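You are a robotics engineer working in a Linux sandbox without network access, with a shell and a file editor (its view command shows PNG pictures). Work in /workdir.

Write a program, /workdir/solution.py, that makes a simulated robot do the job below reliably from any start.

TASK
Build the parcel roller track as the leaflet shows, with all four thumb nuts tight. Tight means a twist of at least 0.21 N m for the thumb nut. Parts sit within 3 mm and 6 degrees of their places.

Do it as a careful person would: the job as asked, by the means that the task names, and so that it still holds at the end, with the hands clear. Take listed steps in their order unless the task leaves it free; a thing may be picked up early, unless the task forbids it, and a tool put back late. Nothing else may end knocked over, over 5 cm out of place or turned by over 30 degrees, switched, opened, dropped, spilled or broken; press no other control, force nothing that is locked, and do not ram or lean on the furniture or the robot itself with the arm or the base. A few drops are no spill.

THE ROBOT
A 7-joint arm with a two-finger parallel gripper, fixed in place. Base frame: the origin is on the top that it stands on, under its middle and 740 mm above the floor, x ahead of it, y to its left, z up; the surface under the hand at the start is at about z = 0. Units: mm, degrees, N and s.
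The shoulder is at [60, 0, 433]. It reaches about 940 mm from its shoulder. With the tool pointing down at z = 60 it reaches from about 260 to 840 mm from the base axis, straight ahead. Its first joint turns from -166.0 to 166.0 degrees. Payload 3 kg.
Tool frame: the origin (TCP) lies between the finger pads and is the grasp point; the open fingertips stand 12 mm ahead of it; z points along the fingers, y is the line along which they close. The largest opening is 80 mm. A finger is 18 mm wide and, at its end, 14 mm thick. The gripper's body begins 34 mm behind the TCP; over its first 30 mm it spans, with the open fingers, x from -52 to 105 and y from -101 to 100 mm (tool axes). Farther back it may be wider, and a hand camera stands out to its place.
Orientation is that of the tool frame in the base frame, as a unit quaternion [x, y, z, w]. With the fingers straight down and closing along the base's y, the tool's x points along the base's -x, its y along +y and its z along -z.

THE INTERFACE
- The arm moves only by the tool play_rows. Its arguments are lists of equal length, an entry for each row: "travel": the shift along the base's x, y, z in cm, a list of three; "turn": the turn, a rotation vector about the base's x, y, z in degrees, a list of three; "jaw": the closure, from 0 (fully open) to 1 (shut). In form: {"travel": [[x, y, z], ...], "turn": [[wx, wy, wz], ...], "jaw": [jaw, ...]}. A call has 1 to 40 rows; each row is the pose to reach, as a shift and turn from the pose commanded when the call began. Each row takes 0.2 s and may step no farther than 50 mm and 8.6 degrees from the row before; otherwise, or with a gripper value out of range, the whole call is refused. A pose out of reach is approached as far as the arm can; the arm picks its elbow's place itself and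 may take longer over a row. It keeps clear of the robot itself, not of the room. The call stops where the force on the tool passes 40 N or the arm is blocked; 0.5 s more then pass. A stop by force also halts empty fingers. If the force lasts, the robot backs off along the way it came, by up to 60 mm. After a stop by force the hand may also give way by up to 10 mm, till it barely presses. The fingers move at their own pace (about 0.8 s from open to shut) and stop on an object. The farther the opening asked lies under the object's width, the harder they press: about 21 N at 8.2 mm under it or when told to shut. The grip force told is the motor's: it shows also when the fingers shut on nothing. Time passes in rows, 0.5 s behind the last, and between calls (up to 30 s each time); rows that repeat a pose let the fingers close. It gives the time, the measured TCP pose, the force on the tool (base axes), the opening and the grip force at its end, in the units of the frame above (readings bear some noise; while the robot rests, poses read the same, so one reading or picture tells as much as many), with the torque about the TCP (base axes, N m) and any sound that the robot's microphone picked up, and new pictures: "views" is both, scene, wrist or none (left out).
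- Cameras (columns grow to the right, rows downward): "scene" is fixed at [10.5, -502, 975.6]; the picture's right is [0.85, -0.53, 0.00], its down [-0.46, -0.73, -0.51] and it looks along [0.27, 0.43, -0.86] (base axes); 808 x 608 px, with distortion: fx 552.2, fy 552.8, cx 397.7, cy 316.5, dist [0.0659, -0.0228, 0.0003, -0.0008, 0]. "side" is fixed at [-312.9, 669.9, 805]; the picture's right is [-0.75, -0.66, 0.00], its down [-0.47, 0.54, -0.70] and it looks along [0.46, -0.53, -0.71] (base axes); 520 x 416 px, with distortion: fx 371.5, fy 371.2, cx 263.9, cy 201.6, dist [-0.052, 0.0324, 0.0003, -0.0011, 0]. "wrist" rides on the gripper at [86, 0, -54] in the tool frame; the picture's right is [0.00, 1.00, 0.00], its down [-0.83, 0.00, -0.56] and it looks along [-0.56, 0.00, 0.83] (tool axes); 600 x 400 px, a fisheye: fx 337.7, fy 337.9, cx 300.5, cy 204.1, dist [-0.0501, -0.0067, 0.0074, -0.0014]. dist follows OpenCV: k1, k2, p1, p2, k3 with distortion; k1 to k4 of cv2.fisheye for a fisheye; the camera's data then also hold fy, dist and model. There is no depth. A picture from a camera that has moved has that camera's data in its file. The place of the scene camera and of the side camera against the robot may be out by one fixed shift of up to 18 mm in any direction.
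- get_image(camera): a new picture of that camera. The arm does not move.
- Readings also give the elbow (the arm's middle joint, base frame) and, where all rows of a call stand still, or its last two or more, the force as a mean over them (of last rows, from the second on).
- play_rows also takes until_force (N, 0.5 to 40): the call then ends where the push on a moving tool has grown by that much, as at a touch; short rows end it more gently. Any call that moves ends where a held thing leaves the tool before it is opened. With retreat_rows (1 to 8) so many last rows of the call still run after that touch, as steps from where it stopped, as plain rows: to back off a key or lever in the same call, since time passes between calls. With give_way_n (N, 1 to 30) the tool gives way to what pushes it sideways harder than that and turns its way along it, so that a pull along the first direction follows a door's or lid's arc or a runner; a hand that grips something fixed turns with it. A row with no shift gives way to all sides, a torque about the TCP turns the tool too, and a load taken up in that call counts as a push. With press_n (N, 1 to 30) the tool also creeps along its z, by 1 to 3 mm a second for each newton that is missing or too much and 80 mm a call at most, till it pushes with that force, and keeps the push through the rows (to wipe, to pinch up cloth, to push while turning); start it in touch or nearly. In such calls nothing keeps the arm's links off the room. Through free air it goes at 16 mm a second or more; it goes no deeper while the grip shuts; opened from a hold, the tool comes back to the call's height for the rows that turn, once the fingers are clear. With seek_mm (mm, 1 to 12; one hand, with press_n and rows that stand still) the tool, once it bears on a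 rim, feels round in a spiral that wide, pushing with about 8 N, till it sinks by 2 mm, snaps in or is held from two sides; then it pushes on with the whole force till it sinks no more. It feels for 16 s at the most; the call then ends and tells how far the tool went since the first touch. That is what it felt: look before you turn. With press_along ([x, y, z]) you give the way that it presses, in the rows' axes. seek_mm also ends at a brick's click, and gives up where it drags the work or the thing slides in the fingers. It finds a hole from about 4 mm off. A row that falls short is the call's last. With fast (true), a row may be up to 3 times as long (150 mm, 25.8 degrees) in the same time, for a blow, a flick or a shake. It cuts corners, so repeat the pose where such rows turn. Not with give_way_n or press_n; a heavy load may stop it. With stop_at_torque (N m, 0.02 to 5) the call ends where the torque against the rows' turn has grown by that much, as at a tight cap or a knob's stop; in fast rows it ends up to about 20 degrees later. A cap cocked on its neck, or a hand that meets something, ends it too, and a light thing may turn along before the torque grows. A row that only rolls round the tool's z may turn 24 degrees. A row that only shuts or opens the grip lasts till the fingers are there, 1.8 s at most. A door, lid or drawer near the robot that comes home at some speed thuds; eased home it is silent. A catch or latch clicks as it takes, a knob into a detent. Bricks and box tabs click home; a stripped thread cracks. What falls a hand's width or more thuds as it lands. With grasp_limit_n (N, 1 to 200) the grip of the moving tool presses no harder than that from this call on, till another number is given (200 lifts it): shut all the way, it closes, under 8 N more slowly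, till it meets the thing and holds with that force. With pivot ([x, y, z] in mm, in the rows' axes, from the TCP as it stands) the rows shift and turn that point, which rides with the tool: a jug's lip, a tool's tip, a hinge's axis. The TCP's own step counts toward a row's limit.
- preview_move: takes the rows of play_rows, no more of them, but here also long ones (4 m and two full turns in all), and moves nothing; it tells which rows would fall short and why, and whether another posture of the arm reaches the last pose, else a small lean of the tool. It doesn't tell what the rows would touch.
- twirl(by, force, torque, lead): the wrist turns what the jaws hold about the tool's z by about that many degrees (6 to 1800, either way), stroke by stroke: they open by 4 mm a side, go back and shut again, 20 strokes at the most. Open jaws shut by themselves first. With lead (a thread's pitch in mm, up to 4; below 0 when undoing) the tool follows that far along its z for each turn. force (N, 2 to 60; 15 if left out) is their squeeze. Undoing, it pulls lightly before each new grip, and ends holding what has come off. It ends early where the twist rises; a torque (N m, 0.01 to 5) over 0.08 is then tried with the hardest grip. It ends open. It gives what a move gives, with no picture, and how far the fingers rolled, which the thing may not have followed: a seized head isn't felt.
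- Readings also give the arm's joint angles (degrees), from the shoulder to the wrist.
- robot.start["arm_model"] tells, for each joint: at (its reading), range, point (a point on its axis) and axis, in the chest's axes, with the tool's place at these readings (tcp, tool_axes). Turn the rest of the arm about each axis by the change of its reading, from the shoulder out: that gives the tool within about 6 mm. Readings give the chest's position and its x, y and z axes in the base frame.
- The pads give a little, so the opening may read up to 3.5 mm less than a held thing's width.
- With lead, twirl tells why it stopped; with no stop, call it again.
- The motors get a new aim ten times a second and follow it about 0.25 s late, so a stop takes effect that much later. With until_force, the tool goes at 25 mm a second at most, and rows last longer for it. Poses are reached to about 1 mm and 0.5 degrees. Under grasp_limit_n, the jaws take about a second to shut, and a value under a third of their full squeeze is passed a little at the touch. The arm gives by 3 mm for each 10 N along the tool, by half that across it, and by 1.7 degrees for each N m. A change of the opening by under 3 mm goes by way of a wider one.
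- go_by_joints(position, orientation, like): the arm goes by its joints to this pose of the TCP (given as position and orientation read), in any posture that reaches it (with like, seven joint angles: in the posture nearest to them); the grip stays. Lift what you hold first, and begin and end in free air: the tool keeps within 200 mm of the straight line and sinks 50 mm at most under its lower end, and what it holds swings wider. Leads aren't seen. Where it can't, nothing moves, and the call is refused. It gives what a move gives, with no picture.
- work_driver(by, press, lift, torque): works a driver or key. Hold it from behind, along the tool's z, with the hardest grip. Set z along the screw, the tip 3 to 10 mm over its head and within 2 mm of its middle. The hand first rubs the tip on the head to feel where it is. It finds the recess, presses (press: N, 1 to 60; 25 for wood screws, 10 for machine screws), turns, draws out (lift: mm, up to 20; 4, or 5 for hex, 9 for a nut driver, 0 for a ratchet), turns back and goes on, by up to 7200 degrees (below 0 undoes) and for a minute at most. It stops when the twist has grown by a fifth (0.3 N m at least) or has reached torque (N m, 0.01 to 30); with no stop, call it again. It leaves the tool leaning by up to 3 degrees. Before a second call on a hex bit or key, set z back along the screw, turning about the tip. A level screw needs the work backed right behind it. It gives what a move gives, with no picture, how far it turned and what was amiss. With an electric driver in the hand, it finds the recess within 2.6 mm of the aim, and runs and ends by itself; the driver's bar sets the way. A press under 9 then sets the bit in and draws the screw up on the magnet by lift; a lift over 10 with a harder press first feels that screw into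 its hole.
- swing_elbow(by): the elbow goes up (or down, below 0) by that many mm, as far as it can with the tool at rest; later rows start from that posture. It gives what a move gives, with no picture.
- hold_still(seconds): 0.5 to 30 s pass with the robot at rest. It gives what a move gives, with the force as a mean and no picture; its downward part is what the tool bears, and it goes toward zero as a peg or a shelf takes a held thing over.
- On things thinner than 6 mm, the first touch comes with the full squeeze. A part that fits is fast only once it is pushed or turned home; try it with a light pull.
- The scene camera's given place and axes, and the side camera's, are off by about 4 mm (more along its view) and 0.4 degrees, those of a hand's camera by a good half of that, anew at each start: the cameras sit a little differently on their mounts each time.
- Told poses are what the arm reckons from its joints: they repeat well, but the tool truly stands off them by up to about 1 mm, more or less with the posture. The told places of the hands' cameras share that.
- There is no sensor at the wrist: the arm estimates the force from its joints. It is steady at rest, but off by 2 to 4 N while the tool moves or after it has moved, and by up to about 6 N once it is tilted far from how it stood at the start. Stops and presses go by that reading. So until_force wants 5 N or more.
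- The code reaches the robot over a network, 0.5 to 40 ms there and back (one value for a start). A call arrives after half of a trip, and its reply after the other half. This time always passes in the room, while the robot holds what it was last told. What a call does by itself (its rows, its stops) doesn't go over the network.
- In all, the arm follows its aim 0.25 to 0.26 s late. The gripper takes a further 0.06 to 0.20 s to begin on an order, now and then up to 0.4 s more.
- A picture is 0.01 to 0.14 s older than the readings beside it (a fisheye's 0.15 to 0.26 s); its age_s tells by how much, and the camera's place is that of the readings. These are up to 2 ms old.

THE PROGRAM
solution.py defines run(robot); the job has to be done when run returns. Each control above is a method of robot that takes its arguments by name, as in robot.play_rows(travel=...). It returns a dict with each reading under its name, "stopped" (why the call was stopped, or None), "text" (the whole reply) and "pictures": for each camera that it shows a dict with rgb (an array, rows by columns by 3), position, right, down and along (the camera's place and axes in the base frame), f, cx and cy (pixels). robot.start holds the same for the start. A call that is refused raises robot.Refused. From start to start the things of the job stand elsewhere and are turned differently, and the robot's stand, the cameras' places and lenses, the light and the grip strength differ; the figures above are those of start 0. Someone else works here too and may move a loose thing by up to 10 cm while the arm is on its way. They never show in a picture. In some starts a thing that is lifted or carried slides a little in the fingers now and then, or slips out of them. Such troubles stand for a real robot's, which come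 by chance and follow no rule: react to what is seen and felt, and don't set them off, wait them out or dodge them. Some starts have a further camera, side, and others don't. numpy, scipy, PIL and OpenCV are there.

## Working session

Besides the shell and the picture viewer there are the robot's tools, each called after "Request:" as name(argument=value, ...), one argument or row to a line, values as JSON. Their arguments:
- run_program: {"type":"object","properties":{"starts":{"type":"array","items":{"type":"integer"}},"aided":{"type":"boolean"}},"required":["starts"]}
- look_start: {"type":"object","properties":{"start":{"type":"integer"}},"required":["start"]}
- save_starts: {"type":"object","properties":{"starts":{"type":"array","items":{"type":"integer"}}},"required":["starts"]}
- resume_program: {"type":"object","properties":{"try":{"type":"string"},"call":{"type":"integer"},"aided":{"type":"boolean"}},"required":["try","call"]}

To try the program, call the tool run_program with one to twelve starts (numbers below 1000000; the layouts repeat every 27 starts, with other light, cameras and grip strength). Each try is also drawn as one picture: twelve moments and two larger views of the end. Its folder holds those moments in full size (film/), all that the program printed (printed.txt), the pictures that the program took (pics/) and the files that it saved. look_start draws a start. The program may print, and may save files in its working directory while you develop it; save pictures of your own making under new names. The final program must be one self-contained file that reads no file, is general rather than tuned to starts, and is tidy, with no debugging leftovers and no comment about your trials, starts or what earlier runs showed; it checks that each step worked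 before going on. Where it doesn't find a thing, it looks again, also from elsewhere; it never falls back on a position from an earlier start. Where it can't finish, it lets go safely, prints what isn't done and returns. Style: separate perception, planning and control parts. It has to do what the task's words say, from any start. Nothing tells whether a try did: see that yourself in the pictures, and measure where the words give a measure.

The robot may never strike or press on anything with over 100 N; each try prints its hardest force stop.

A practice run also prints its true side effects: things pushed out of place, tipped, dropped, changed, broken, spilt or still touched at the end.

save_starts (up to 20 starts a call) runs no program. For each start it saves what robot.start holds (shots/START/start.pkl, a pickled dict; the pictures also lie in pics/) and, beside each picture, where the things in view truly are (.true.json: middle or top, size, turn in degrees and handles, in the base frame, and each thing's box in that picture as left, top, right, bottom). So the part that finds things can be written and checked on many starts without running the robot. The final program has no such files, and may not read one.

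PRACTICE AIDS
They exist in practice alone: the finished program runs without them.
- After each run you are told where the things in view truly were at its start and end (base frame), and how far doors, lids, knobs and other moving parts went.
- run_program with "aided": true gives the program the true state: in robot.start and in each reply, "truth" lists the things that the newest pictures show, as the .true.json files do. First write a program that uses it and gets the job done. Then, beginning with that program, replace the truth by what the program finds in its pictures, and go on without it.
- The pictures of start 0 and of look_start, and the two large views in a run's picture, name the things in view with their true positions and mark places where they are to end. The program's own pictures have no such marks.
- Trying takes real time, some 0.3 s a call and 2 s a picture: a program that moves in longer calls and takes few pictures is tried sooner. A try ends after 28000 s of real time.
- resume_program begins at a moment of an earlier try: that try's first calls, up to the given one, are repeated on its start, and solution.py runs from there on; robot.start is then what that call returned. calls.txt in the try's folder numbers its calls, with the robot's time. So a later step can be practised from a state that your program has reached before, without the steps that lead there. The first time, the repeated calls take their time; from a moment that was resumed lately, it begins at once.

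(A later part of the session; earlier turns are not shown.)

```bash
cd /workdir/dev; cat src/60_plans.py; cat dbg.py tgt.py rec.py
```

```text
# ======================================================================================
# Planning: the order of the work, and the grips
# ======================================================================================

BACK_OFF, LIFT_OFF = 55.0, 25.0
LEAST_EFFORT, REGRIP_COST = 0.7, 25.0
STUD_SHOULDER, NUT_OPENING = 70.0, 35.0


@dataclass(eq=False)
class Step:
    """A part's place in the frame's axes.

    On its way down the part can catch at the ledges, and it may be let go at any of the drops;
    both are heights above its seat. It then stays within play of the seat.
    """
    kind: Kind
    seat: np.ndarray
    ledges: tuple
    drops: tuple
    play: float = 2.6


def leaflet_steps():
    def on_studs(kind, z, drops, places):
        ledges = [ledge + kind.half[2] - z for ledge in (STUD_TOP, STUD_SHOULDER)]
        return [Step(kind, pose((*at, z)), ledges, drops) for at in places]

    rollers = [STEEL_ROLLER] * 4 + [BRAKE_ROLLER, STEEL_ROLLER, BRAKE_ROLLER]
    rails = [(0, -78), (0, 78)]
    return ([Step(rollers[slot], pose((NOTCHES[slot], 0, 34), 90), (10,), (4, 15))
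             for slot in (0, 2, 4, 6, 1, 3, 5)]
            + [Step(END_STOP, pose((NOTCHES[-1], 0, 55), 90), (10,), (2,))]
            + on_studs(KEEPER_BAR, 42, (14, 22, 27, 36), rails)
            + on_studs(SPACER, 54, (2, 12, 22, 32), STUDS)
            + on_studs(GUIDE_RAIL, 70, (1, 8, 13), rails)
            + [Step(THUMB_NUT, pose((*at, 83.5)), (14,), (8,), 11) for at in STUDS])


@dataclass
class Errand:
    """A short stroke of the tool along a way; the arm begins it at hover, in the posture joints.

    A pick names its part, the part's pose in the closed fingers and its width between them.
    A delivery has the part's seat and the height above it at which it is let go. At a nut, the
    wrist has room to turn to and fro by stroke.
    """
    cost: float = np.inf
    way: list = None
    hover: np.ndarray = None
    joints: np.ndarray = None
    opening: float = 0.0
    part: Part = None
    held: np.ndarray = None
    width: float = 0.0
    seat: np.ndarray = None
    drop: float = 0.0
    stroke: float = 0.0

    @property
    def tool(self):
        return self.way[-1]


def cheapest(*errands):
    return min(errands, key=lambda errand: errand.cost)


def backed_off(tool, by):
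    return shifted(tool, -by * tool[:3, 2])


def tilt(tool):
    return float(np.degrees(np.arccos(np.clip(-tool[2, 2], -1, 1))))


def reaching_way(tool):
    backed = [backed_off(tool, by) for by in (BACK_OFF, 25, 10, 0)]
    return [raised(backed[0], LIFT_OFF)] + backed


def sinking_way(tool, height):
    return [raised(tool, share * height) for share in (1, 0.6, 0.3, 0.12, 0)]


def hovers(tool):
    """Poses from which to reach a pose; those beside it keep more room from the robot's base."""
    outward = unit((tool[:3, 3] - SHOULDER) * (1, 1, 0))
    if apart(tool, pose(SHOULDER)) > 300:
        return [tool]
    return [tool, shifted(tool, 25 * outward + (0, 0, 25)), shifted(tool, 60 * outward + (0, 0, 25))]


def staged(errand, hand, scene):
    """The errand with its first posture filled in, and with what that posture costs."""
    onward = easy_postures(errand.tool, hand, scene.airspace(20), -1)
    best, cost = Errand(), errand.cost + 12 * sum(are_close(errand.tool, tool, 12, 9) for tool in scene.failed)
    for extra, hover in enumerate(hovers(errand.way[0]) if len(onward[0]) else ()):
        effort, joints = best_stance(hover, hand, scene.airspace(), onward)
        best = cheapest(best, replace(errand, cost=cost + extra + effort, hover=hover, joints=joints))
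    return best


def easiest(errands, opening, obstacles, scene, load=None, bound=np.inf):
    """The best of some errands, if it costs less than bound."""
    best, hand = Errand(), hand_spheres(opening, load)
    errands = sorted(errands, key=lambda errand: errand.cost)
    while errands and errands[0].cost + LEAST_EFFORT < min(bound, best.cost):
        some, errands = errands[:40], errands[40:]
        for errand, cost in zip(some, crowding([errand.way for errand in some], opening, obstacles)):
            errand.cost, errand.opening = errand.cost + cost, opening
        for errand in sorted(some, key=lambda errand: errand.cost):
            if errand.cost + LEAST_EFFORT < min(bound, best.cost):
                best = cheapest(best, staged(errand, hand, scene))
    return best


def approach_opening(kind, skew=np.eye(4)):
    """How far the fingers open to pass a part, which may lie askew between them."""
    slant = np.arccos(skew[1, 1])
    return (kind.width + 20 * np.sin(slant)) / np.cos(slant) + (6 if kind.is_roller or kind.is_bar else 9)


def plan_pick(scene, part, grip, skew, bound):
    """The easiest way to take a part with a grip (the tool's pose in the part's axes)."""
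    kind, obstacles, errands = part.model, scene.obstacles(part), []
    for end in (1, -1):
        middle = pose((end * grip[0, 3], 0, 0))
        turned = part.where @ middle @ skew @ inverse(middle)
        if not kind.is_roller or np.allclose(turned, part.where) or gap(obstacles[1:], *outline_spheres(kind, turned)) > 0:
            tools = [turned @ twin @ grip for twin in kind.twins if twin[0, 0] * end > 0]
            errands += [Errand(tilt(tool) / 12, reaching_way(tool)) for tool in tools
                        if tilt(tool) < 57 and within_reach(tool)]
    pick = easiest(errands, approach_opening(kind, skew), obstacles, scene, bound=bound)
    return replace(pick, part=part, held=inverse(grip), width=kind.width)


def plan_place(scene, step, held):
    """The stroke that brings a held part (its pose in the tool's axes) down to its seat."""
    errands = []
    height = STUD_TOP + 22 + step.kind.half[2] - step.seat[2, 3]
    for twin, drop in itertools.product(step.kind.twins, step.drops):
        seated = scene.frame @ step.seat @ twin @ inverse(held)
        if twin[2, 2] > 0.999 and tilt(seated) < 50:
            way = sinking_way(raised(seated, drop), height - drop)
            errands.append(Errand((drop - step.drops[0]) / 10, way, seat=step.seat @ twin, drop=drop))
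    return easiest(errands, step.kind.width + 4, scene.obstacles(), scene, Part(step.kind, held))


def grips(kind):
    """The (cost, grip, skew) of each way to hold a part, the plainest first."""
    skews = [(0, np.eye(4))] + [(4 + 3 * (index // 2), skew) for index, skew in enumerate(kind.skews)]
    found = [(abs(slide) / 8 + abs(pitch) / 15 + (rise - kind.rises[0]) + extra,
              pose((slide, 0, rise), pitch=pitch) @ DOWN, skew) for slide, pitch, rise, (extra, skew)
             in itertools.product(kind.slides, kind.pitches, kind.rises, skews)]
    return sorted(found, key=lambda option: option[0])


def plan_transfer(scene, parts, step):
    """The easiest pick of one of the parts, if possible with a grip that suits the seat too."""
    best, placing = Errand(), {}
    for cost, grip, skew in grips(step.kind) if parts else ():
        least = cost + min(placing.values(), default=0) % REGRIP_COST
        if least + 1.5 >= best.cost:
            break
        pick = Errand()
        for part in parts:
            pick = cheapest(pick, plan_pick(scene, part, grip, skew, min(pick.cost, best.cost - least)))
        if pick.part:
            if grip.tobytes() not in placing:
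                placing[grip.tobytes()] = min(plan_place(scene, step, pick.held).cost, REGRIP_COST)
            best = cheapest(best, replace(pick, cost=pick.cost + cost + placing[grip.tobytes()]))
    return best


def turn_between(first, second, share=1.0):
    """The least turn, or a share of it, that takes one direction to another."""
    axis = np.cross(first, second)
    return twist(np.r_[0, 0, 0, unit(axis) * share * np.degrees(np.arctan2(length(axis), first @ second))])


def rest_height(kind, turned):
    """How high a part's middle is when it touches the table in some orientation."""
    points = np.vstack([solid.edges(inverse(turned)[:3, 2] * -1000, 3)[0] for solid in kind.solids])
    return -(points @ turned[2, :3]).min()


def plan_set_down(scene, load, opening):
    """The stroke that leaves a held part on the bare table, as nearly upright as the hand allows."""
    kind, errands, things = load.model, [], scene.things() + OWN_BASE + scene.room.furniture
    bare = spatial.cKDTree(scene.bare)
    free = scene.bare[::7][gap(things, scene.bare[::7, None] + (0, 0, 40), 0) > 60]
    spots = sorted(free, key=lambda spot: abs(length(spot - SHOULDER * (1, 1, 0)) - 470))[:120:6]
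    upright = inverse(load.where)
    for slant in np.arange(0, min(kind.righting, tilt(upright)) + 1, 9):
        lean = turn_between(upright[:3, 2], DOWN[:3, 2], slant / max(tilt(upright), 1))
        height = rest_height(kind, lean)
        for spot, yaw in itertools.product(spots, range(0, 360, 30)):
            body = apply(pose(spot, yaw), np.vstack([kind.skin, kind.ends]) * (1, 1, 0))
            if bare.query(body)[0].max() < 8 and gap(things, body + (0, 0, 30), 0) > 35:
                for drop in (0, 10, 20, 32) if slant else (0, 6):
                    tool = pose(spot + (0, 0, height + drop), yaw) @ lean @ upright
                    errands.append(Errand(slant / 8 + drop / 4, sinking_way(tool, 85)))
    return easiest(errands, opening, scene.obstacles(), scene, load)


def plan_rescue(scene, part):
    """The pick for a part that has to be laid down elsewhere before it can go to its seat."""
    kind, options = part.model, []
    edgewise = [twin @ pose(roll=roll) for twin in kind.twins for roll in (90, -90) if kind.is_bar]
    for twin in [*kind.twins, *edgewise]:
        where = part.where @ twin
        if abs(where[2, 1]) > (0.7 if kind.is_bar else 0.1) or (kind.is_roller and where[2, 2] < 0):
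            continue
        level = pose(where[:3, 3], heading(where[:3, 1]) - 90)
        squared = pose(where[:3, 3]) @ turn_between(where[:3, 1], level[:3, 1]) @ pose(-where[:3, 3]) @ part.where
        width = 2 * np.abs(twin[:3, 1]) @ kind.half if kind.is_bar else kind.width
        for slide, lean, rise in itertools.product(kind.slides, (0, 15, -15, 28, -28, 38, 47, 55), (4, kind.rises[0])):
            tool = level @ pose((slide, 0, max(rise, 14.5 - where[2, 3])), pitch=lean) @ DOWN
            held = inverse(tool) @ squared
            if kind is not THUMB_NUT and held[2, 2] > 0:
                held = held @ pose(roll=180)
            options.append(Errand(abs(slide) / 8 + abs(lean) / 12 + tilt(inverse(held)) / 6 + (rise < kind.rises[0]),
                                  reaching_way(tool), part=part, held=held, width=width))
    return easiest(options, approach_opening(kind), scene.obstacles(part), scene)


def plan_fetch(scene, parts, step):
    pick = plan_transfer(scene, parts, step)
    return pick if pick.part else cheapest(pick, *[plan_rescue(scene, part) for part in parts])


def plan_next(scene, todo):
    """The next step and the loose part for it.

    The rollers may go in in any order. A part that lies on the frame or against it goes first,
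    before the work hems it in.
    """
    block, choices = FRAME_BLOCK.moved(scene.frame), {}
    for step in todo:
        if step.kind is todo[0].kind or step.kind.is_roller:
            choices.setdefault(step.kind, (step, [part for part in scene.loose if part.model is step.kind]))
    for limit in (65, np.inf):
        for step, parts in choices.values():
            pick = plan_fetch(scene, [part for part in parts if block.distance(part.where[:3, 3]) < limit], step)
            if pick.part:
                return step, pick.part
    return todo[0], next(iter(choices[todo[0].kind][1]), None)


def plan_exit(scene, pick, load):
    """The poses by which a gripped part leaves its place without meeting the robot or the room."""
    on_studs = FRAME_BLOCK.moved(scene.frame).distance(pick.tool[:3, 3]) < 10
    lifted = raised(pick.tool, STUD_TOP + 30 - pick.tool[2, 3] if on_studs else LIFT_OFF)
    spheres = hand_spheres(pick.width, load)[len(hand_spheres(0)):]
    ways = []
    for slide in (0, 30, -30, 60, -60, 90, -90) if load.model.is_bar else (0,):
        shift = unit((pick.tool @ load.where)[:3, 0] * (1, 1, 0)) * slide
        way = [lifted, shifted(lifted, shift), shifted(pick.hover, shift)]
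        between = np.linspace(way[1], way[2], 6)[3:]
        room = gap(OWN_BASE + scene.room.furniture, carried(between, spheres), spheres[:, 3]).min()
        ways.append((abs(slide) / 30 + shortfall(room, 25) / 4, way if slide else way[::2]))
    return min(ways, key=lambda way: way[0])[1]


def plan_spin(scene, nut):
    """The errand that sets the fingers round a nut, and a stroke that the wrist has room for."""
    hand, best, errands = hand_spheres(NUT_OPENING), Errand(), []
    tools = np.array([pose(nut[:3, 3] + (0, 0, THUMB_NUT.rises[0]), yaw) @ DOWN for yaw in range(0, 360, 5)])
    centres = carried(tools, hand)
    room = np.minimum(gap(OWN_BASE, centres, hand[:, 3]), gap(scene.room.furniture, centres, hand[:, 3]) - 6)
    for index, stroke in itertools.product(range(len(tools)), (120, 90, 60, 30)):
        least = room.take(index + np.arange(-stroke // 10, stroke // 10 + 1), mode="wrap").min()
        if least > 0 and (stroke == 30 or index % 3 == 0):
            errands.append(Errand(240 / stroke + shortfall(least, 14) / 2, sinking_way(tools[index], 40),
                                  opening=NUT_OPENING, stroke=stroke))
    for errand in sorted(errands, key=lambda errand: errand.cost):
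        if errand.cost + LEAST_EFFORT < best.cost:
            errand = staged(errand, hand, scene)
            if errand.hover is not None and np.abs(errand.joints[6] - JOINT_RANGE[6]).min() > errand.stroke / 2 + 15:
                best = cheapest(best, errand)
    return best


# ---- development hooks (not part of the final program)
import pickle as _pk, time as _tm, builtins as _bi
_LOG = open("log.txt", "w"); _REC = []; _STATES = {}; _TRUTH = {}; _TOOLS = {}


class _Proxy:
    def __init__(self, robot):
        self._r, self.n, self.t, self.Refused, self.start = robot, 0, 0.0, robot.Refused, robot.start

    def __getattr__(self, name):
        def call(**k):
            self.n += 1
            r = getattr(self._r, name)(**k)
            self.t = r.get("time_s", self.t)
            if k.get("views"):
                _TRUTH[self.n] = r.get("truth")
            if r.get("sound") or "heard" in r["text"]:
                print("   sound", r.get("sound") or r["text"][r["text"].find("heard") - 30:][:120])
            return r
        return call


_P = None


def print(*a, **k):
    s = " ".join(str(x) for x in a)
    _LOG.write(f"{_P.n if _P else 0:4d} {_P.t if _P else 0:5.0f} {s}\n"); _LOG.flush()
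    if s.startswith(("Setback", "Not done", "The roller", "##")):
        _bi.print(_P.n, s[:150])


def _enc(x):
    if isinstance(x, View):
        return ("view", x.number, x.tool, _enc(x.cover))
    if isinstance(x, Stance):
        return next(("stance", k.name, i) for k in KINDS for i, s in enumerate(k.stances) if s is x)
    if isinstance(x, Model):
        return ("model", x.name)
    if isinstance(x, Solid):
        return ("solid", type(x).__name__, np.float32(x.frame[:3]), np.float32(x.half))
    if isinstance(x, (Part, Scene, Room, Step, Fit, Errand)):
        return ("obj", type(x).__name__, {k: _enc(v) for k, v in x.__dict__.items()})
    if isinstance(x, (list, tuple)):
        return ("list", [_enc(v) for v in x])
    return ("raw", x)


def _record(name):
    inner = globals()[name]

    def outer(*a):
        args = _enc(a); r = inner(*a)
        if name != "examine" or not _IN_FIND:
            _REC.append((name, _P.n, args, _enc(r)))
        return r
    globals()[name] = outer


_IN_FIND = []
_find = find_parts


def find_parts(*a):
    _IN_FIND.append(1)
    try:
        return _find(*a)
    finally:
        _IN_FIND.pop()


for _n in ("examine", "fit_held", "fit_seated", "measure_frame", "find_parts"):
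    _record(_n)
_look = Arm.look


def _look2(self):
    v = _look(self); v.number = _P.n; _TOOLS[_P.n] = (self.tool, self.opening)
    return v


Arm.look = _look2
_advance = Builder.advance


def _dump(b):
    c = b.arm.calibration
    _pk.dump(dict(rec=_REC, states=_STATES, truth=_TRUTH, tools=_TOOLS, cal=(c.mount, c.gain) if c else None), open("rec.pkl", "wb"))


def _advance2(self):
    _STATES[_P.n] = _enc([self.scene, self.todo, self.slack, self.arm.load, self.arm.joints])
    _dump(self)
    _advance(self)


Builder.advance = _advance2


def _prepare(builder):
    pass


def run(robot):
    global _P
    _P = _Proxy(robot); t0 = _tm.time()
    builder = Builder(_P)
    _prepare(builder)
    try:
        builder.build()
        builder.finish()
    except BaseException:
        import traceback; print("## " + traceback.format_exc()[-140:]); print(traceback.format_exc())
    _dump(builder)
    print(f"## robot {_P.t:.0f} s, real {_tm.time() - t0:.0f} s, cpu {_tm.process_time():.0f} s")
def _build(self):
    self.scout.survey(self.todo)
    hard = []
    for part in self.scene.loose:
        step = next(s for s in self.todo if s.kind is part.model)
        pick = plan_fetch(self.scene, [part], step)
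        near_base = min(s.distance(part.where[:3, 3] * (1, 1, 0) + (0, 0, 80)) for s in OWN_BASE) < 60
        if pick.cost > 13.5 or part.stance is not part.model.stances[0] or near_base:
            hard.append((self.todo.index(step), -min(pick.cost, 99), part))
    hard = [h for h in sorted(hard, key=lambda h: h[1])[:3]]
    for _, cost, part in sorted(hard, key=lambda h: h[0]):
        kind = part.model
        print("## case", kind.name, part.where[:3, 3].round(), round(-cost))
        where, trouble = part.where[:3, 3], None
        for attempt in range(4):
            try:
                if trouble:
                    self.recover(trouble)
                trouble = None
                if self.arm.load:
                    self.set_down(); where = self.scene.loose[-1].where[:3, 3]
                _STATES[_P.n] = _enc([self.scene, self.todo, self.slack, self.arm.load, self.arm.joints]); _dump(self)
                part = min((p for p in self.scene.loose if p.model is kind), key=lambda p: length(p.where[:3, 3] - where))
                step = next(s for s in self.todo if s.kind is kind)
                self.take(self.approach(part, step))
                if kind.is_ring or kind is GUIDE_RAIL:
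                    if self.carry(step) is None:
                        raise Trouble("regrip")
                    self.set_down()
                else:
                    if self.deliver(step) is None:
                        raise Trouble("regrip")
                    self.todo.remove(step); self.scene.built.append(Part(step.kind, step.seat)); self.check(step)
                print("## ok"); break
            except (Trouble, self.arm.robot.Refused) as error:
                print(f"Setback: {error}."); trouble = error
        if self.arm.load:
            self.set_down()
        self.arm.rise(SAFE_HEIGHT)
    self.todo = []


Builder.build = _build
from truth import *
MODELS={m.name:m for m in KINDS+[FRAME]}
class Rec:
    def __init__(self,run):
        self.dir=glob.glob(f'/workdir/runs/*{run}')[-1]; d=pickle.load(open(self.dir+'/rec.pkl','rb')); self.__dict__.update(d); self.cache={}; self.files=dict(zip(sorted(self.truth),sorted(glob.glob(self.dir+'/pics/*_wrist.png'),key=lambda f:int(f.split('/')[-1].split('_')[0]))[1:]))
    def view(self,n,tool=None):
        if n not in self.cache:
            v=View(pic(self.files[n]),np.eye(4) if tool is None else tool,80); v.mount=self.cal[0]; v.image=v.image*self.cal[1]; v.number=n
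            if len(self.cache)>30: self.cache.clear()
            self.cache[n]=v
        return copy.copy(self.cache[n])
    def dec(self,x):
        t=x[0]
        if t=='view': v=self.view(x[1],x[2]); v.tool=x[2]; v.cover=self.dec(x[3]); return v
        if t=='stance': return MODELS[x[1]].stances[x[2]]
        if t=='model': return MODELS[x[1]]
        if t=='solid': return globals()[x[1]](np.vstack([np.float64(x[2]),(0,0,0,1)]),x[3])
        if t=='obj':
            o=globals()[x[1]].__new__(globals()[x[1]]); o.__dict__.update({k:self.dec(v) for k,v in x[2].items()}); return o
        if t=='list': return [self.dec(v) for v in x[1]]
        return x[1]
    def calls(self,name,lo=0,hi=1e9):
        for nm,n,a,r in self.rec:
            if nm==name and lo<=n<=hi: yield n,self.dec(a),self.dec(r)
    def state(self,n):
        return self.dec(self.states[max(k for k in self.states if k<=n)])
    def true(self,n,part):
        T=self.truth.get(n) or []
        if isinstance(T,dict): T=T.get('things',T)
        T=[t for t in T if t['name']==part.model.name]
        t=min(T,key=lambda t:length(t['centre']-part.where[:3,3]),default=None)
        return t if t and length(t['centre']-part.where[:3,3])<25 else None
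```

```bash
cd /workdir/dev; cat ed.py build.py; for r in 035_start10 036_start2 036_start8 036_start23 036_start24; do echo == $r; grep -h -E "see|seat|case|^ *[0-9]+ +[0-9]+ [a-z]+ (roller|stop|bar|rail|nut)|spacer \[" /workdir/runs/$r/log.txt 2>/dev/null | sed 's/  */ /g' | cut -c1-120; done; ls t4*.py; cat t45.py
```

```text
def sub(f,a,b):
    s=open('src/'+f).read(); assert s.count(a)==1,(f,s.count(a),a); open('src/'+f,'w').write(s.replace(a,b))
def between(f,a,b,new):
    s=open('src/'+f).read(); i=s.index(a); j=s.index(b,i) if b else len(s); open('src/'+f,'w').write(s[:i]+new+s[j:])
import sys,glob
src=''.join(open(f).read() for f in sorted(glob.glob('/workdir/dev/src/*.py')))
args=[a for a in sys.argv[1:] if a!='final']
if 'final' in sys.argv: src=''.join(l for l in src.splitlines(True) if '# DEBUG' not in l)
for f in args: src+='\n\n'+open('/workdir/dev/'+f).read()
open('/workdir/solution.py','w').write(src.rstrip('\n')+'\n')
== 035_start10
== 036_start2
 37 80 ## case steel roller [436. 266. 16.] 30
 39 101 see [438.1 266.7 15.4 87.1 -0.1 0.1] [ 2. 1.1 -0.2] 0.53 0.53
 42 110 see [437.6 266.7 14.5 87.1 -0.4 0.1] [-0.5 0. -0.8] 0.48 0.46
 53 130 see [439. 266.9 15.8 86.5 -1.3 0.1] [1.4 0.2 1.3] 0.54 0.54
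 56 139 see [438.4 267.2 14.2 86.9 -1.1 0.1] [-0.6 0.4 -1.6] 0.48 0.48
 67 158 see [438.6 266.7 14.9 86.4 -1.5 0.1] [ 0.2 -0.5 0.7] 0.54 0.54
 70 167 see [438.5 267. 14.9 86.8 -0.7 0.1] [-0.2 0.2 -0. ] 0.5 0.49
 80 186 see [438.8 266.1 13.3 85.6 -5.5 0.2] [ 0.3 -0.9 -1.6] 0.5 0.5
 83 195 see [438.7 266.7 14.6 87.2 -0.1 0. ] [-0.1 0.6 1.3] 0.5 0.51
 108 236 seat [ 1. 0.1 -0.4 -0.2 -0.3 0. ] 0.51
 108 236 ## case brake roller [625. 505. 19.] 17
 111 244 see [629.3 504.7 15.3 83.3 -0.3 0. ] [ 4.6 -0.6 -3.2] 0.47 0.47
== 036_start8
 41 87 ## case steel roller [386. 770. 15.] 27
 44 107 see [384.4 772. 15.2 152.5 0.4 0. ] [-1.2 1.8 0.7] 0.56 0.56
 47 116 see [384.7 771.8 15. 152.4 -0.8 0. ] [ 0.3 -0.2 -0.2] 0.47 0.38
 57 134 see [384.6 772.1 15.3 152.5 0.3 0. ] [-0.1 0.2 0.3] 0.57 0.57
 62 146 see [384.8 771.6 14.3 152.5 -0.1 0. ] [ 0.3 -0.5 -0.9] 0.5 0.52
 83 179 seat [ 1.2 0.4 2.1 -0.3 -1.8 0. ] 0.46
 87 185 see [410.4 549.2 23.1 89.7 -0.6 0. ] [ 0.5 -0.3 0.5] 0.61 0.61
 90 190 see [410.3 549.2 23. 90. -0.2 0. ] [-0.1 0.1 -0.1] 0.56 0.53
 148 287 see [ 55.7 470. 15.3 -179.6 0.4 0.1] [-0.3 0.6 0.8] 0.61 0.61
 151 292 see [ 56. 469.9 15. -180. -0.4 0.1] [ 0.3 -0.2 -0.3] 0.51 0.43
 208 386 ## case thumb nut [ 84. -159. 4.] 14
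 212 396 see [ 85.1 -160.2 5.6 -0.1 -0. 0. ] [ 1. -1.3 1.9] 0.7 0.7
 215 401 see [ 84.4 -161.1 7.2 -0.1 -0. 0. ] [-0.7 -0.9 1.6] 0.7 0.72
== 036_start23
 38 90 ## case spacer [433. -54. 17.] 99
 41 102 see [435.7 -47.2 14. -2.6 72.1 177.4] [ 2.2 6.3 -3.1] 0.0 0.36
 47 115 Setback: the spacer was not where it had been seen.
 52 130 see [457.8 74.8 42.2 -0.9 11.7 33.7] [ 2.8 -6.8 -4.8] 0.0 0.26
 59 140 Setback: the spacer was not where it had been seen.
 61 144 ## case spacer [ 273. -248. 9.] 2
 64 150 see [ 273.7 -247.9 9.9 -0. 0.5 -0.6] [1. 0.1 0.6] 0.63 0.63
 68 157 see [ 273.7 -247.9 10.2 -0. 0. -0.7] [-0. 0. 0.3] 0.6 0.58
 92 194 ## case spacer [ 337. -222. 10.] 1
 96 202 see [ 337.1 -221.3 10.5 -0. 0.2 -0.6] [0.5 0.5 0.9] 0.65 0.65
 99 205 see [ 337.5 -221.5 9.4 -0. 0.5 -0.6] [ 0.3 -0.1 -1. ] 0.6 0.58
== 036_start24
 36 81 ## case brake roller [548. 655. 17.] 18
 40 103 see [549.3 655. 15.7 88.7 0.1 0. ] [ 0.9 0.4 -1.6] 0.57 0.57
 45 121 ## case end stop [336. 790. 31.] 15
 50 137 see [334.4 789.7 30.3 0.1 -0. -0. ] [-1.2 -0.7 -0.9] 0.51 0.51
 53 143 see [335.1 790.1 32.4 0.1 -0. -0. ] [0.7 0.4 2.1] 0.42 0.35
 75 176 seat [-1.2 -0.2 -1. -0.5 0.2 1.5] 0.47
 75 176 ## case thumb nut [ 423. -152. 8.] 2
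 78 183 see [ 424.6 -154.5 14.3 1.7 -0.9 13.3] [ 1.3 -2.4 5.8] 0.5 0.5
 84 194 see [ 423.1 -151.9 11.5 0.5 -1.2 45.1] [-1.6 2.6 -2.8] 0.67 0.67
 95 212 see [ 423.8 -151.8 10.3 0.4 -1.2 45. ] [ 0.7 0.1 -1.2] 0.66 0.66
 99 218 see [ 423.1 -152. 11.3 1.2 -0.5 45.3] [-0.7 -0.2 0.9] 0.6 0.61
t4.py
t40.py
t41.py
t42.py
t43.py
t44.py
t45.py
t46.py
t47.py
t48.py
from rec import *
for run,n,G,op in (('036_start2',112,[56,58,-13,92,21,7,-194],62),('036_start24',41,[50,71,6,55,-14,53,-194],42)):
    r=Rec(run); k=min(k for k in r.states if k>=n); sc,todo,_,load,J=r.dec(r.states[k]); G=np.array(G,float); print(run,k,J.round(),descr(link_frames(G)[-1][0]))
    H=hand_spheres(op); A=sc.airspace()
    C,R=arm_spheres(link_frames(G),H); print('  ',[(round((s.distance(C[0])-R).min()),int((s.distance(C[0])-R).argmin())) for s in A])
    for d in detours(G,J): print('   ',d.round(),[round(g[0]) for g in clearances(d[None],H,A)],round(clearances(np.linspace(G,d,20),H,A)[0].min()),round(clearances(np.linspace(J,d,20),H,A)[0].min()))
```

```bash
cd /workdir/dev; ls /workdir/runs/035_start10 | head; grep -E "see|seat|^[a-z]" /workdir/runs/035_start10/printed.txt | sed 's/  */ /g' | cut -c1-110 | head -120
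```

```text
calls.txt
film
film.png
pics
printed.txt
solution.py
survey [354.9 146.6 0. -92.9 0. -0. ] ['gu67', 'gu61', 'ke65', 'ke62', 'br45', 'br37', 'st56', 'st56', 'st56',
steel roller [-140. 0. 34.]
 see [309.2 450.2 23.3 90.4 -0.3 -0. ] [ 0. 0.1 -0. ] 0.62 0.62
 see [309.4 450.3 23.3 90.3 0.1 -0. ] [ 0.2 0.1 -0.1] 0.57 0.53
 seat [-0.4 -0.4 -0. -0.1 -0. 0. ] 0.58
steel roller [-56. 0. 34.]
 see [ 48.7 495.7 15.2 106.8 0.4 0. ] [-0.6 0.6 -0.3] 0.6 0.6
 see [ 48.8 495.7 15.3 107. 0. -0. ] [ 0.2 -0. 0.1] 0.56 0.54
 seat [-0.7 -0.1 -1.3 -0. 0.4 0. ] 0.53
brake roller [28. 0. 34.]
 see [460.2 473.5 23.2 92.2 0. -0. ] [-0.1 -0. 1. ] 0.6 0.6
 see [460.4 473.3 23. 92.4 -0.3 -0. ] [ 0.2 -0.2 -0.3] 0.51 0.46
 seat [ 0.2 0.5 -0.7 -0.1 0.5 -0. ] 0.52
brake roller [112. 0. 34.]
 see [549.5 463.9 14.7 92.3 0.4 0. ] [ 2.1 1.2 -4.7] 0.56 0.56
 see [549.3 463.9 14. 92.2 0. 0. ] [-0.3 -0. -0.6] 0.51 0.48
brake roller [112. 0. 34.]
 see [549.4 462.6 15.1 92.1 -0.3 0. ] [ 0.1 -1.2 1.1] 0.5 0.5
 see [549.6 463.3 15.4 92.5 1. 0. ] [0.2 0.7 0.3] 0.46 0.48
 seat [ 1.4 -0.7 -0.6 0.1 -0.2 -0. ] 0.58
steel roller [-98. 0. 34.]
 see [200.4 700.2 15.1 1.6 0. -0. ] [ 0.1 0.8 -0.2] 0.67 0.67
 see [200.2 700.3 14.8 1.5 -0.3 -0. ] [-0.2 0.1 -0.2] 0.59 0.54
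 seat [-0.2 -0.6 0.1 0.1 0.4 0. ] 0.63
steel roller [-14. 0. 34.]
 see [408.8 438.8 23.3 91.1 -1.4 -0. ] [-0.6 -1.4 2.1] 0.66 0.66
 see [409.1 439.3 23.2 90.7 0.4 0. ] [ 0.3 0.5 -0.1] 0.57 0.54
 seat [ 0.4 -0.4 -0.4 0.1 0.3 0. ] 0.58
steel roller [70. 0. 34.]
 see [111. 316.6 14.8 92.9 -0.1 -0. ] [ 0.5 0.1 -0.3] 0.6 0.6
 see [110.7 316.7 15.3 92.9 0.1 -0. ] [-0.2 0.1 0.5] 0.53 0.49
 seat [-0.4 -0. -0.4 0.2 0.4 0. ] 0.56
end stop [147. 0. 55.]
 see [ 339.6 590. 23. -179.7 -0. -0. ] [ 5.7 0.4 -7.6] 0.48 0.48
 see [ 345.2 590.1 21.2 -179.6 -0. -0. ] [ 5.6 0.1 -1.8] 0.46 0.45
 seat [ 2.9 -0.3 5. -0.2 -3.9 -0.9] 0.6
end stop [147. 0. 55.]
 see [352.7 1.4 53.7 -3. -3.9 -0.9] [ 1.9 2.2 -6.3] 0.63 0.63
 see [350.6 -0.9 59.1 -2.9 -3.9 -0.9] [-2.1 -2.3 5.4] 0.5 0.64
 seat [-0.7 -1.1 -0.9 0.1 -0.3 -0.9] 0.62
keeper bar [ 0. -78. 42.]
 see [375.8 -92.4 19.1 -0.3 -0.5 4.8] [ 1.1 0.1 -1.9] 0.73 0.81
 see [375.8 -92.4 18.7 -0.2 -0.3 5.6] [-0. 0. -0.4] 0.72 0.71
keeper bar [ 0. -78. 42.]
 see [375.8 -92.3 18.9 -0.3 -0.1 10.3] [0. 0.2 0.2] 0.7 0.79
 see [375.8 -92.2 18.6 -0.2 0.1 10.9] [-0. 0. -0.3] 0.68 0.63
keeper bar [ 0. -78. 42.]
 see [375.8 -92.1 18.5 -0.4 -0.7 12.1] [ 0. 0.1 -0.1] 0.67 0.82
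 see [375.8 -92.2 18.7 -0.3 -0.5 11.9] [-0. -0.1 0.2] 0.66 0.65
keeper bar [ 0. -78. 42.]
 see [376.5 -88.9 19.9 179.5 -0.3 -2. ] [-0. 0.2 0.7] 0.72 0.58
 see [376.5 -89. 20.3 179.5 -0.5 -3.2] [ 0. -0.1 0.3] 0.71 0.71
 seat [ 0.6 0.2 -0.4 0.2 0. -1.2] 0.64
keeper bar [ 0. 78. 42.]
 see [ 368.4 -132.3 20.4 1.1 -0.1 -1.6] [-0.3 0.1 0. ] 0.63 0.67
 see [ 368. -132.4 20.4 1.1 0.3 -2.8] [-0.4 -0.1 -0. ] 0.64 0.69
 seat [-0.9 -0.3 -0.3 0.1 -0.1 1.2] 0.68
spacer [-172. -78. 54.]
 see [ 303. -294.1 18.4 -0. 0. -0. ] [ 1.1 -1. 0.1] 0.69 0.69
 see [ 302.9 -293.9 17.7 -0. 0. -0. ] [-0.1 0.2 -0.7] 0.68 0.69
 seat [-0.1 0.9 -0.1 -0. 0. -0. ] 0.55
spacer [-172. 78. 54.]
 see [ 352.9 -295. 18.7 -0. 0. -0. ] [-0.3 -0.2 0.5] 0.72 0.72
 see [ 352.9 -294.8 18.3 -0. 0. -0. ] [ 0. 0.3 -0.5] 0.72 0.72
 seat [-0.2 -0.2 0.2 -0. -0. -0. ] 0.56
spacer [172. -78. 54.]
 see [ 416. -400.4 10.3 -0. 0. -0. ] [0.7 0.8 1.9] 0.66 0.66
 see [ 416. -400.2 9.9 -0. 0. -0. ] [ 0. 0.2 -0.4] 0.66 0.65
 seat [-0.1 0.5 0.4 0. 0. -0. ] 0.53
spacer [172. 78. 54.]
 see [ 165.1 -295.4 10.5 -0. 0. -0. ] [ 0.4 -0.4 -0.3] 0.68 0.68
 see [ 165.5 -295.7 10.1 -0. 0. -0. ] [ 0.3 -0.3 -0.3] 0.58 0.55
 seat [-0.1 -0.2 0.7 -0. -0. 0. ] 0.6
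guide rail [ 0. -78. 70.]
 see [ 370.3 -175.7 23.6 0.2 0. 0.5] [ 1.3 0.2 -2.3] 0.52 0.44
 see [ 370.4 -175.8 23.6 0.2 -0. 0.8] [ 0. -0.1 0. ] 0.51 0.49
 seat [ 0.4 -0.3 -0.4 0.2 -0.1 -1.5] 0.53
guide rail [ 0. 78. 70.]
 see [ 370.3 -217.8 23. 0.2 0. -1.2] [ 1.1 -0.2 -2.3] 0.55 0.62
 see [ 370.3 -217.9 23.1 0.1 -0.2 -0.8] [-0. -0.1 0.2] 0.57 0.63
 seat [ 0.3 0.4 -0.4 0.1 -0.1 0.1] 0.61
thumb nut [-172. -78. 83.5]
 see [ 233.8 -390.5 6.4 -0. -0. 0. ] [ 0.9 -0.4 -1.5] 0.69 0.69
 see [ 233.8 -390.9 7.2 -0. -0. 0. ] [-0. -0.4 0.8] 0.67 0.67
 seat [-0.4 0.6 7.3 0. 0. -0. ] 0.68
tighten 120 [ 55. 17. -0. 155. 0. 8. 40.]
 seat [-0.1 0.4 0. 0. -0. -0. ] 0.61
thumb nut [-172. 78. 83.5]
 see [ 541.6 -367.5 6.6 -0. -0. 0. ] [ 0.6 0.4 -0.7] 0.67 0.67
 see [ 541.6 -367.6 6.8 -0. -0. 0. ] [ 0. -0.1 0.3] 0.68 0.7
 seat [-0.1 0.6 7.5 0. -0. -0. ] 0.67
tighten 120 [ 41. 26. -1. 137. 2. 18. 38.]
 seat [-0.5 0.3 0.1 0. -0. -0. ] 0.64
thumb nut [172. -78. 83.5]
 see [ 397.1 -279.6 14.6 -0. 0. 0. ] [ 1.2 0.3 -1.3] 0.0 0.66
Setback: the thumb nut was not where it had been seen.
thumb nut [172. -78. 83.5]
 see [ 396.7 -279.7 14.2 0. 0. 0. ] [-0.2 0.4 -0.2] 0.0 0.67
Setback: the thumb nut was not where it had been seen.
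thumb nut [172. -78. 83.5]
 see [ 396.8 -279.7 14.3 0. -0. 0. ] [ 0.2 0.5 -0.6] 0.0 0.67
Setback: the thumb nut was not where it had been seen.
```

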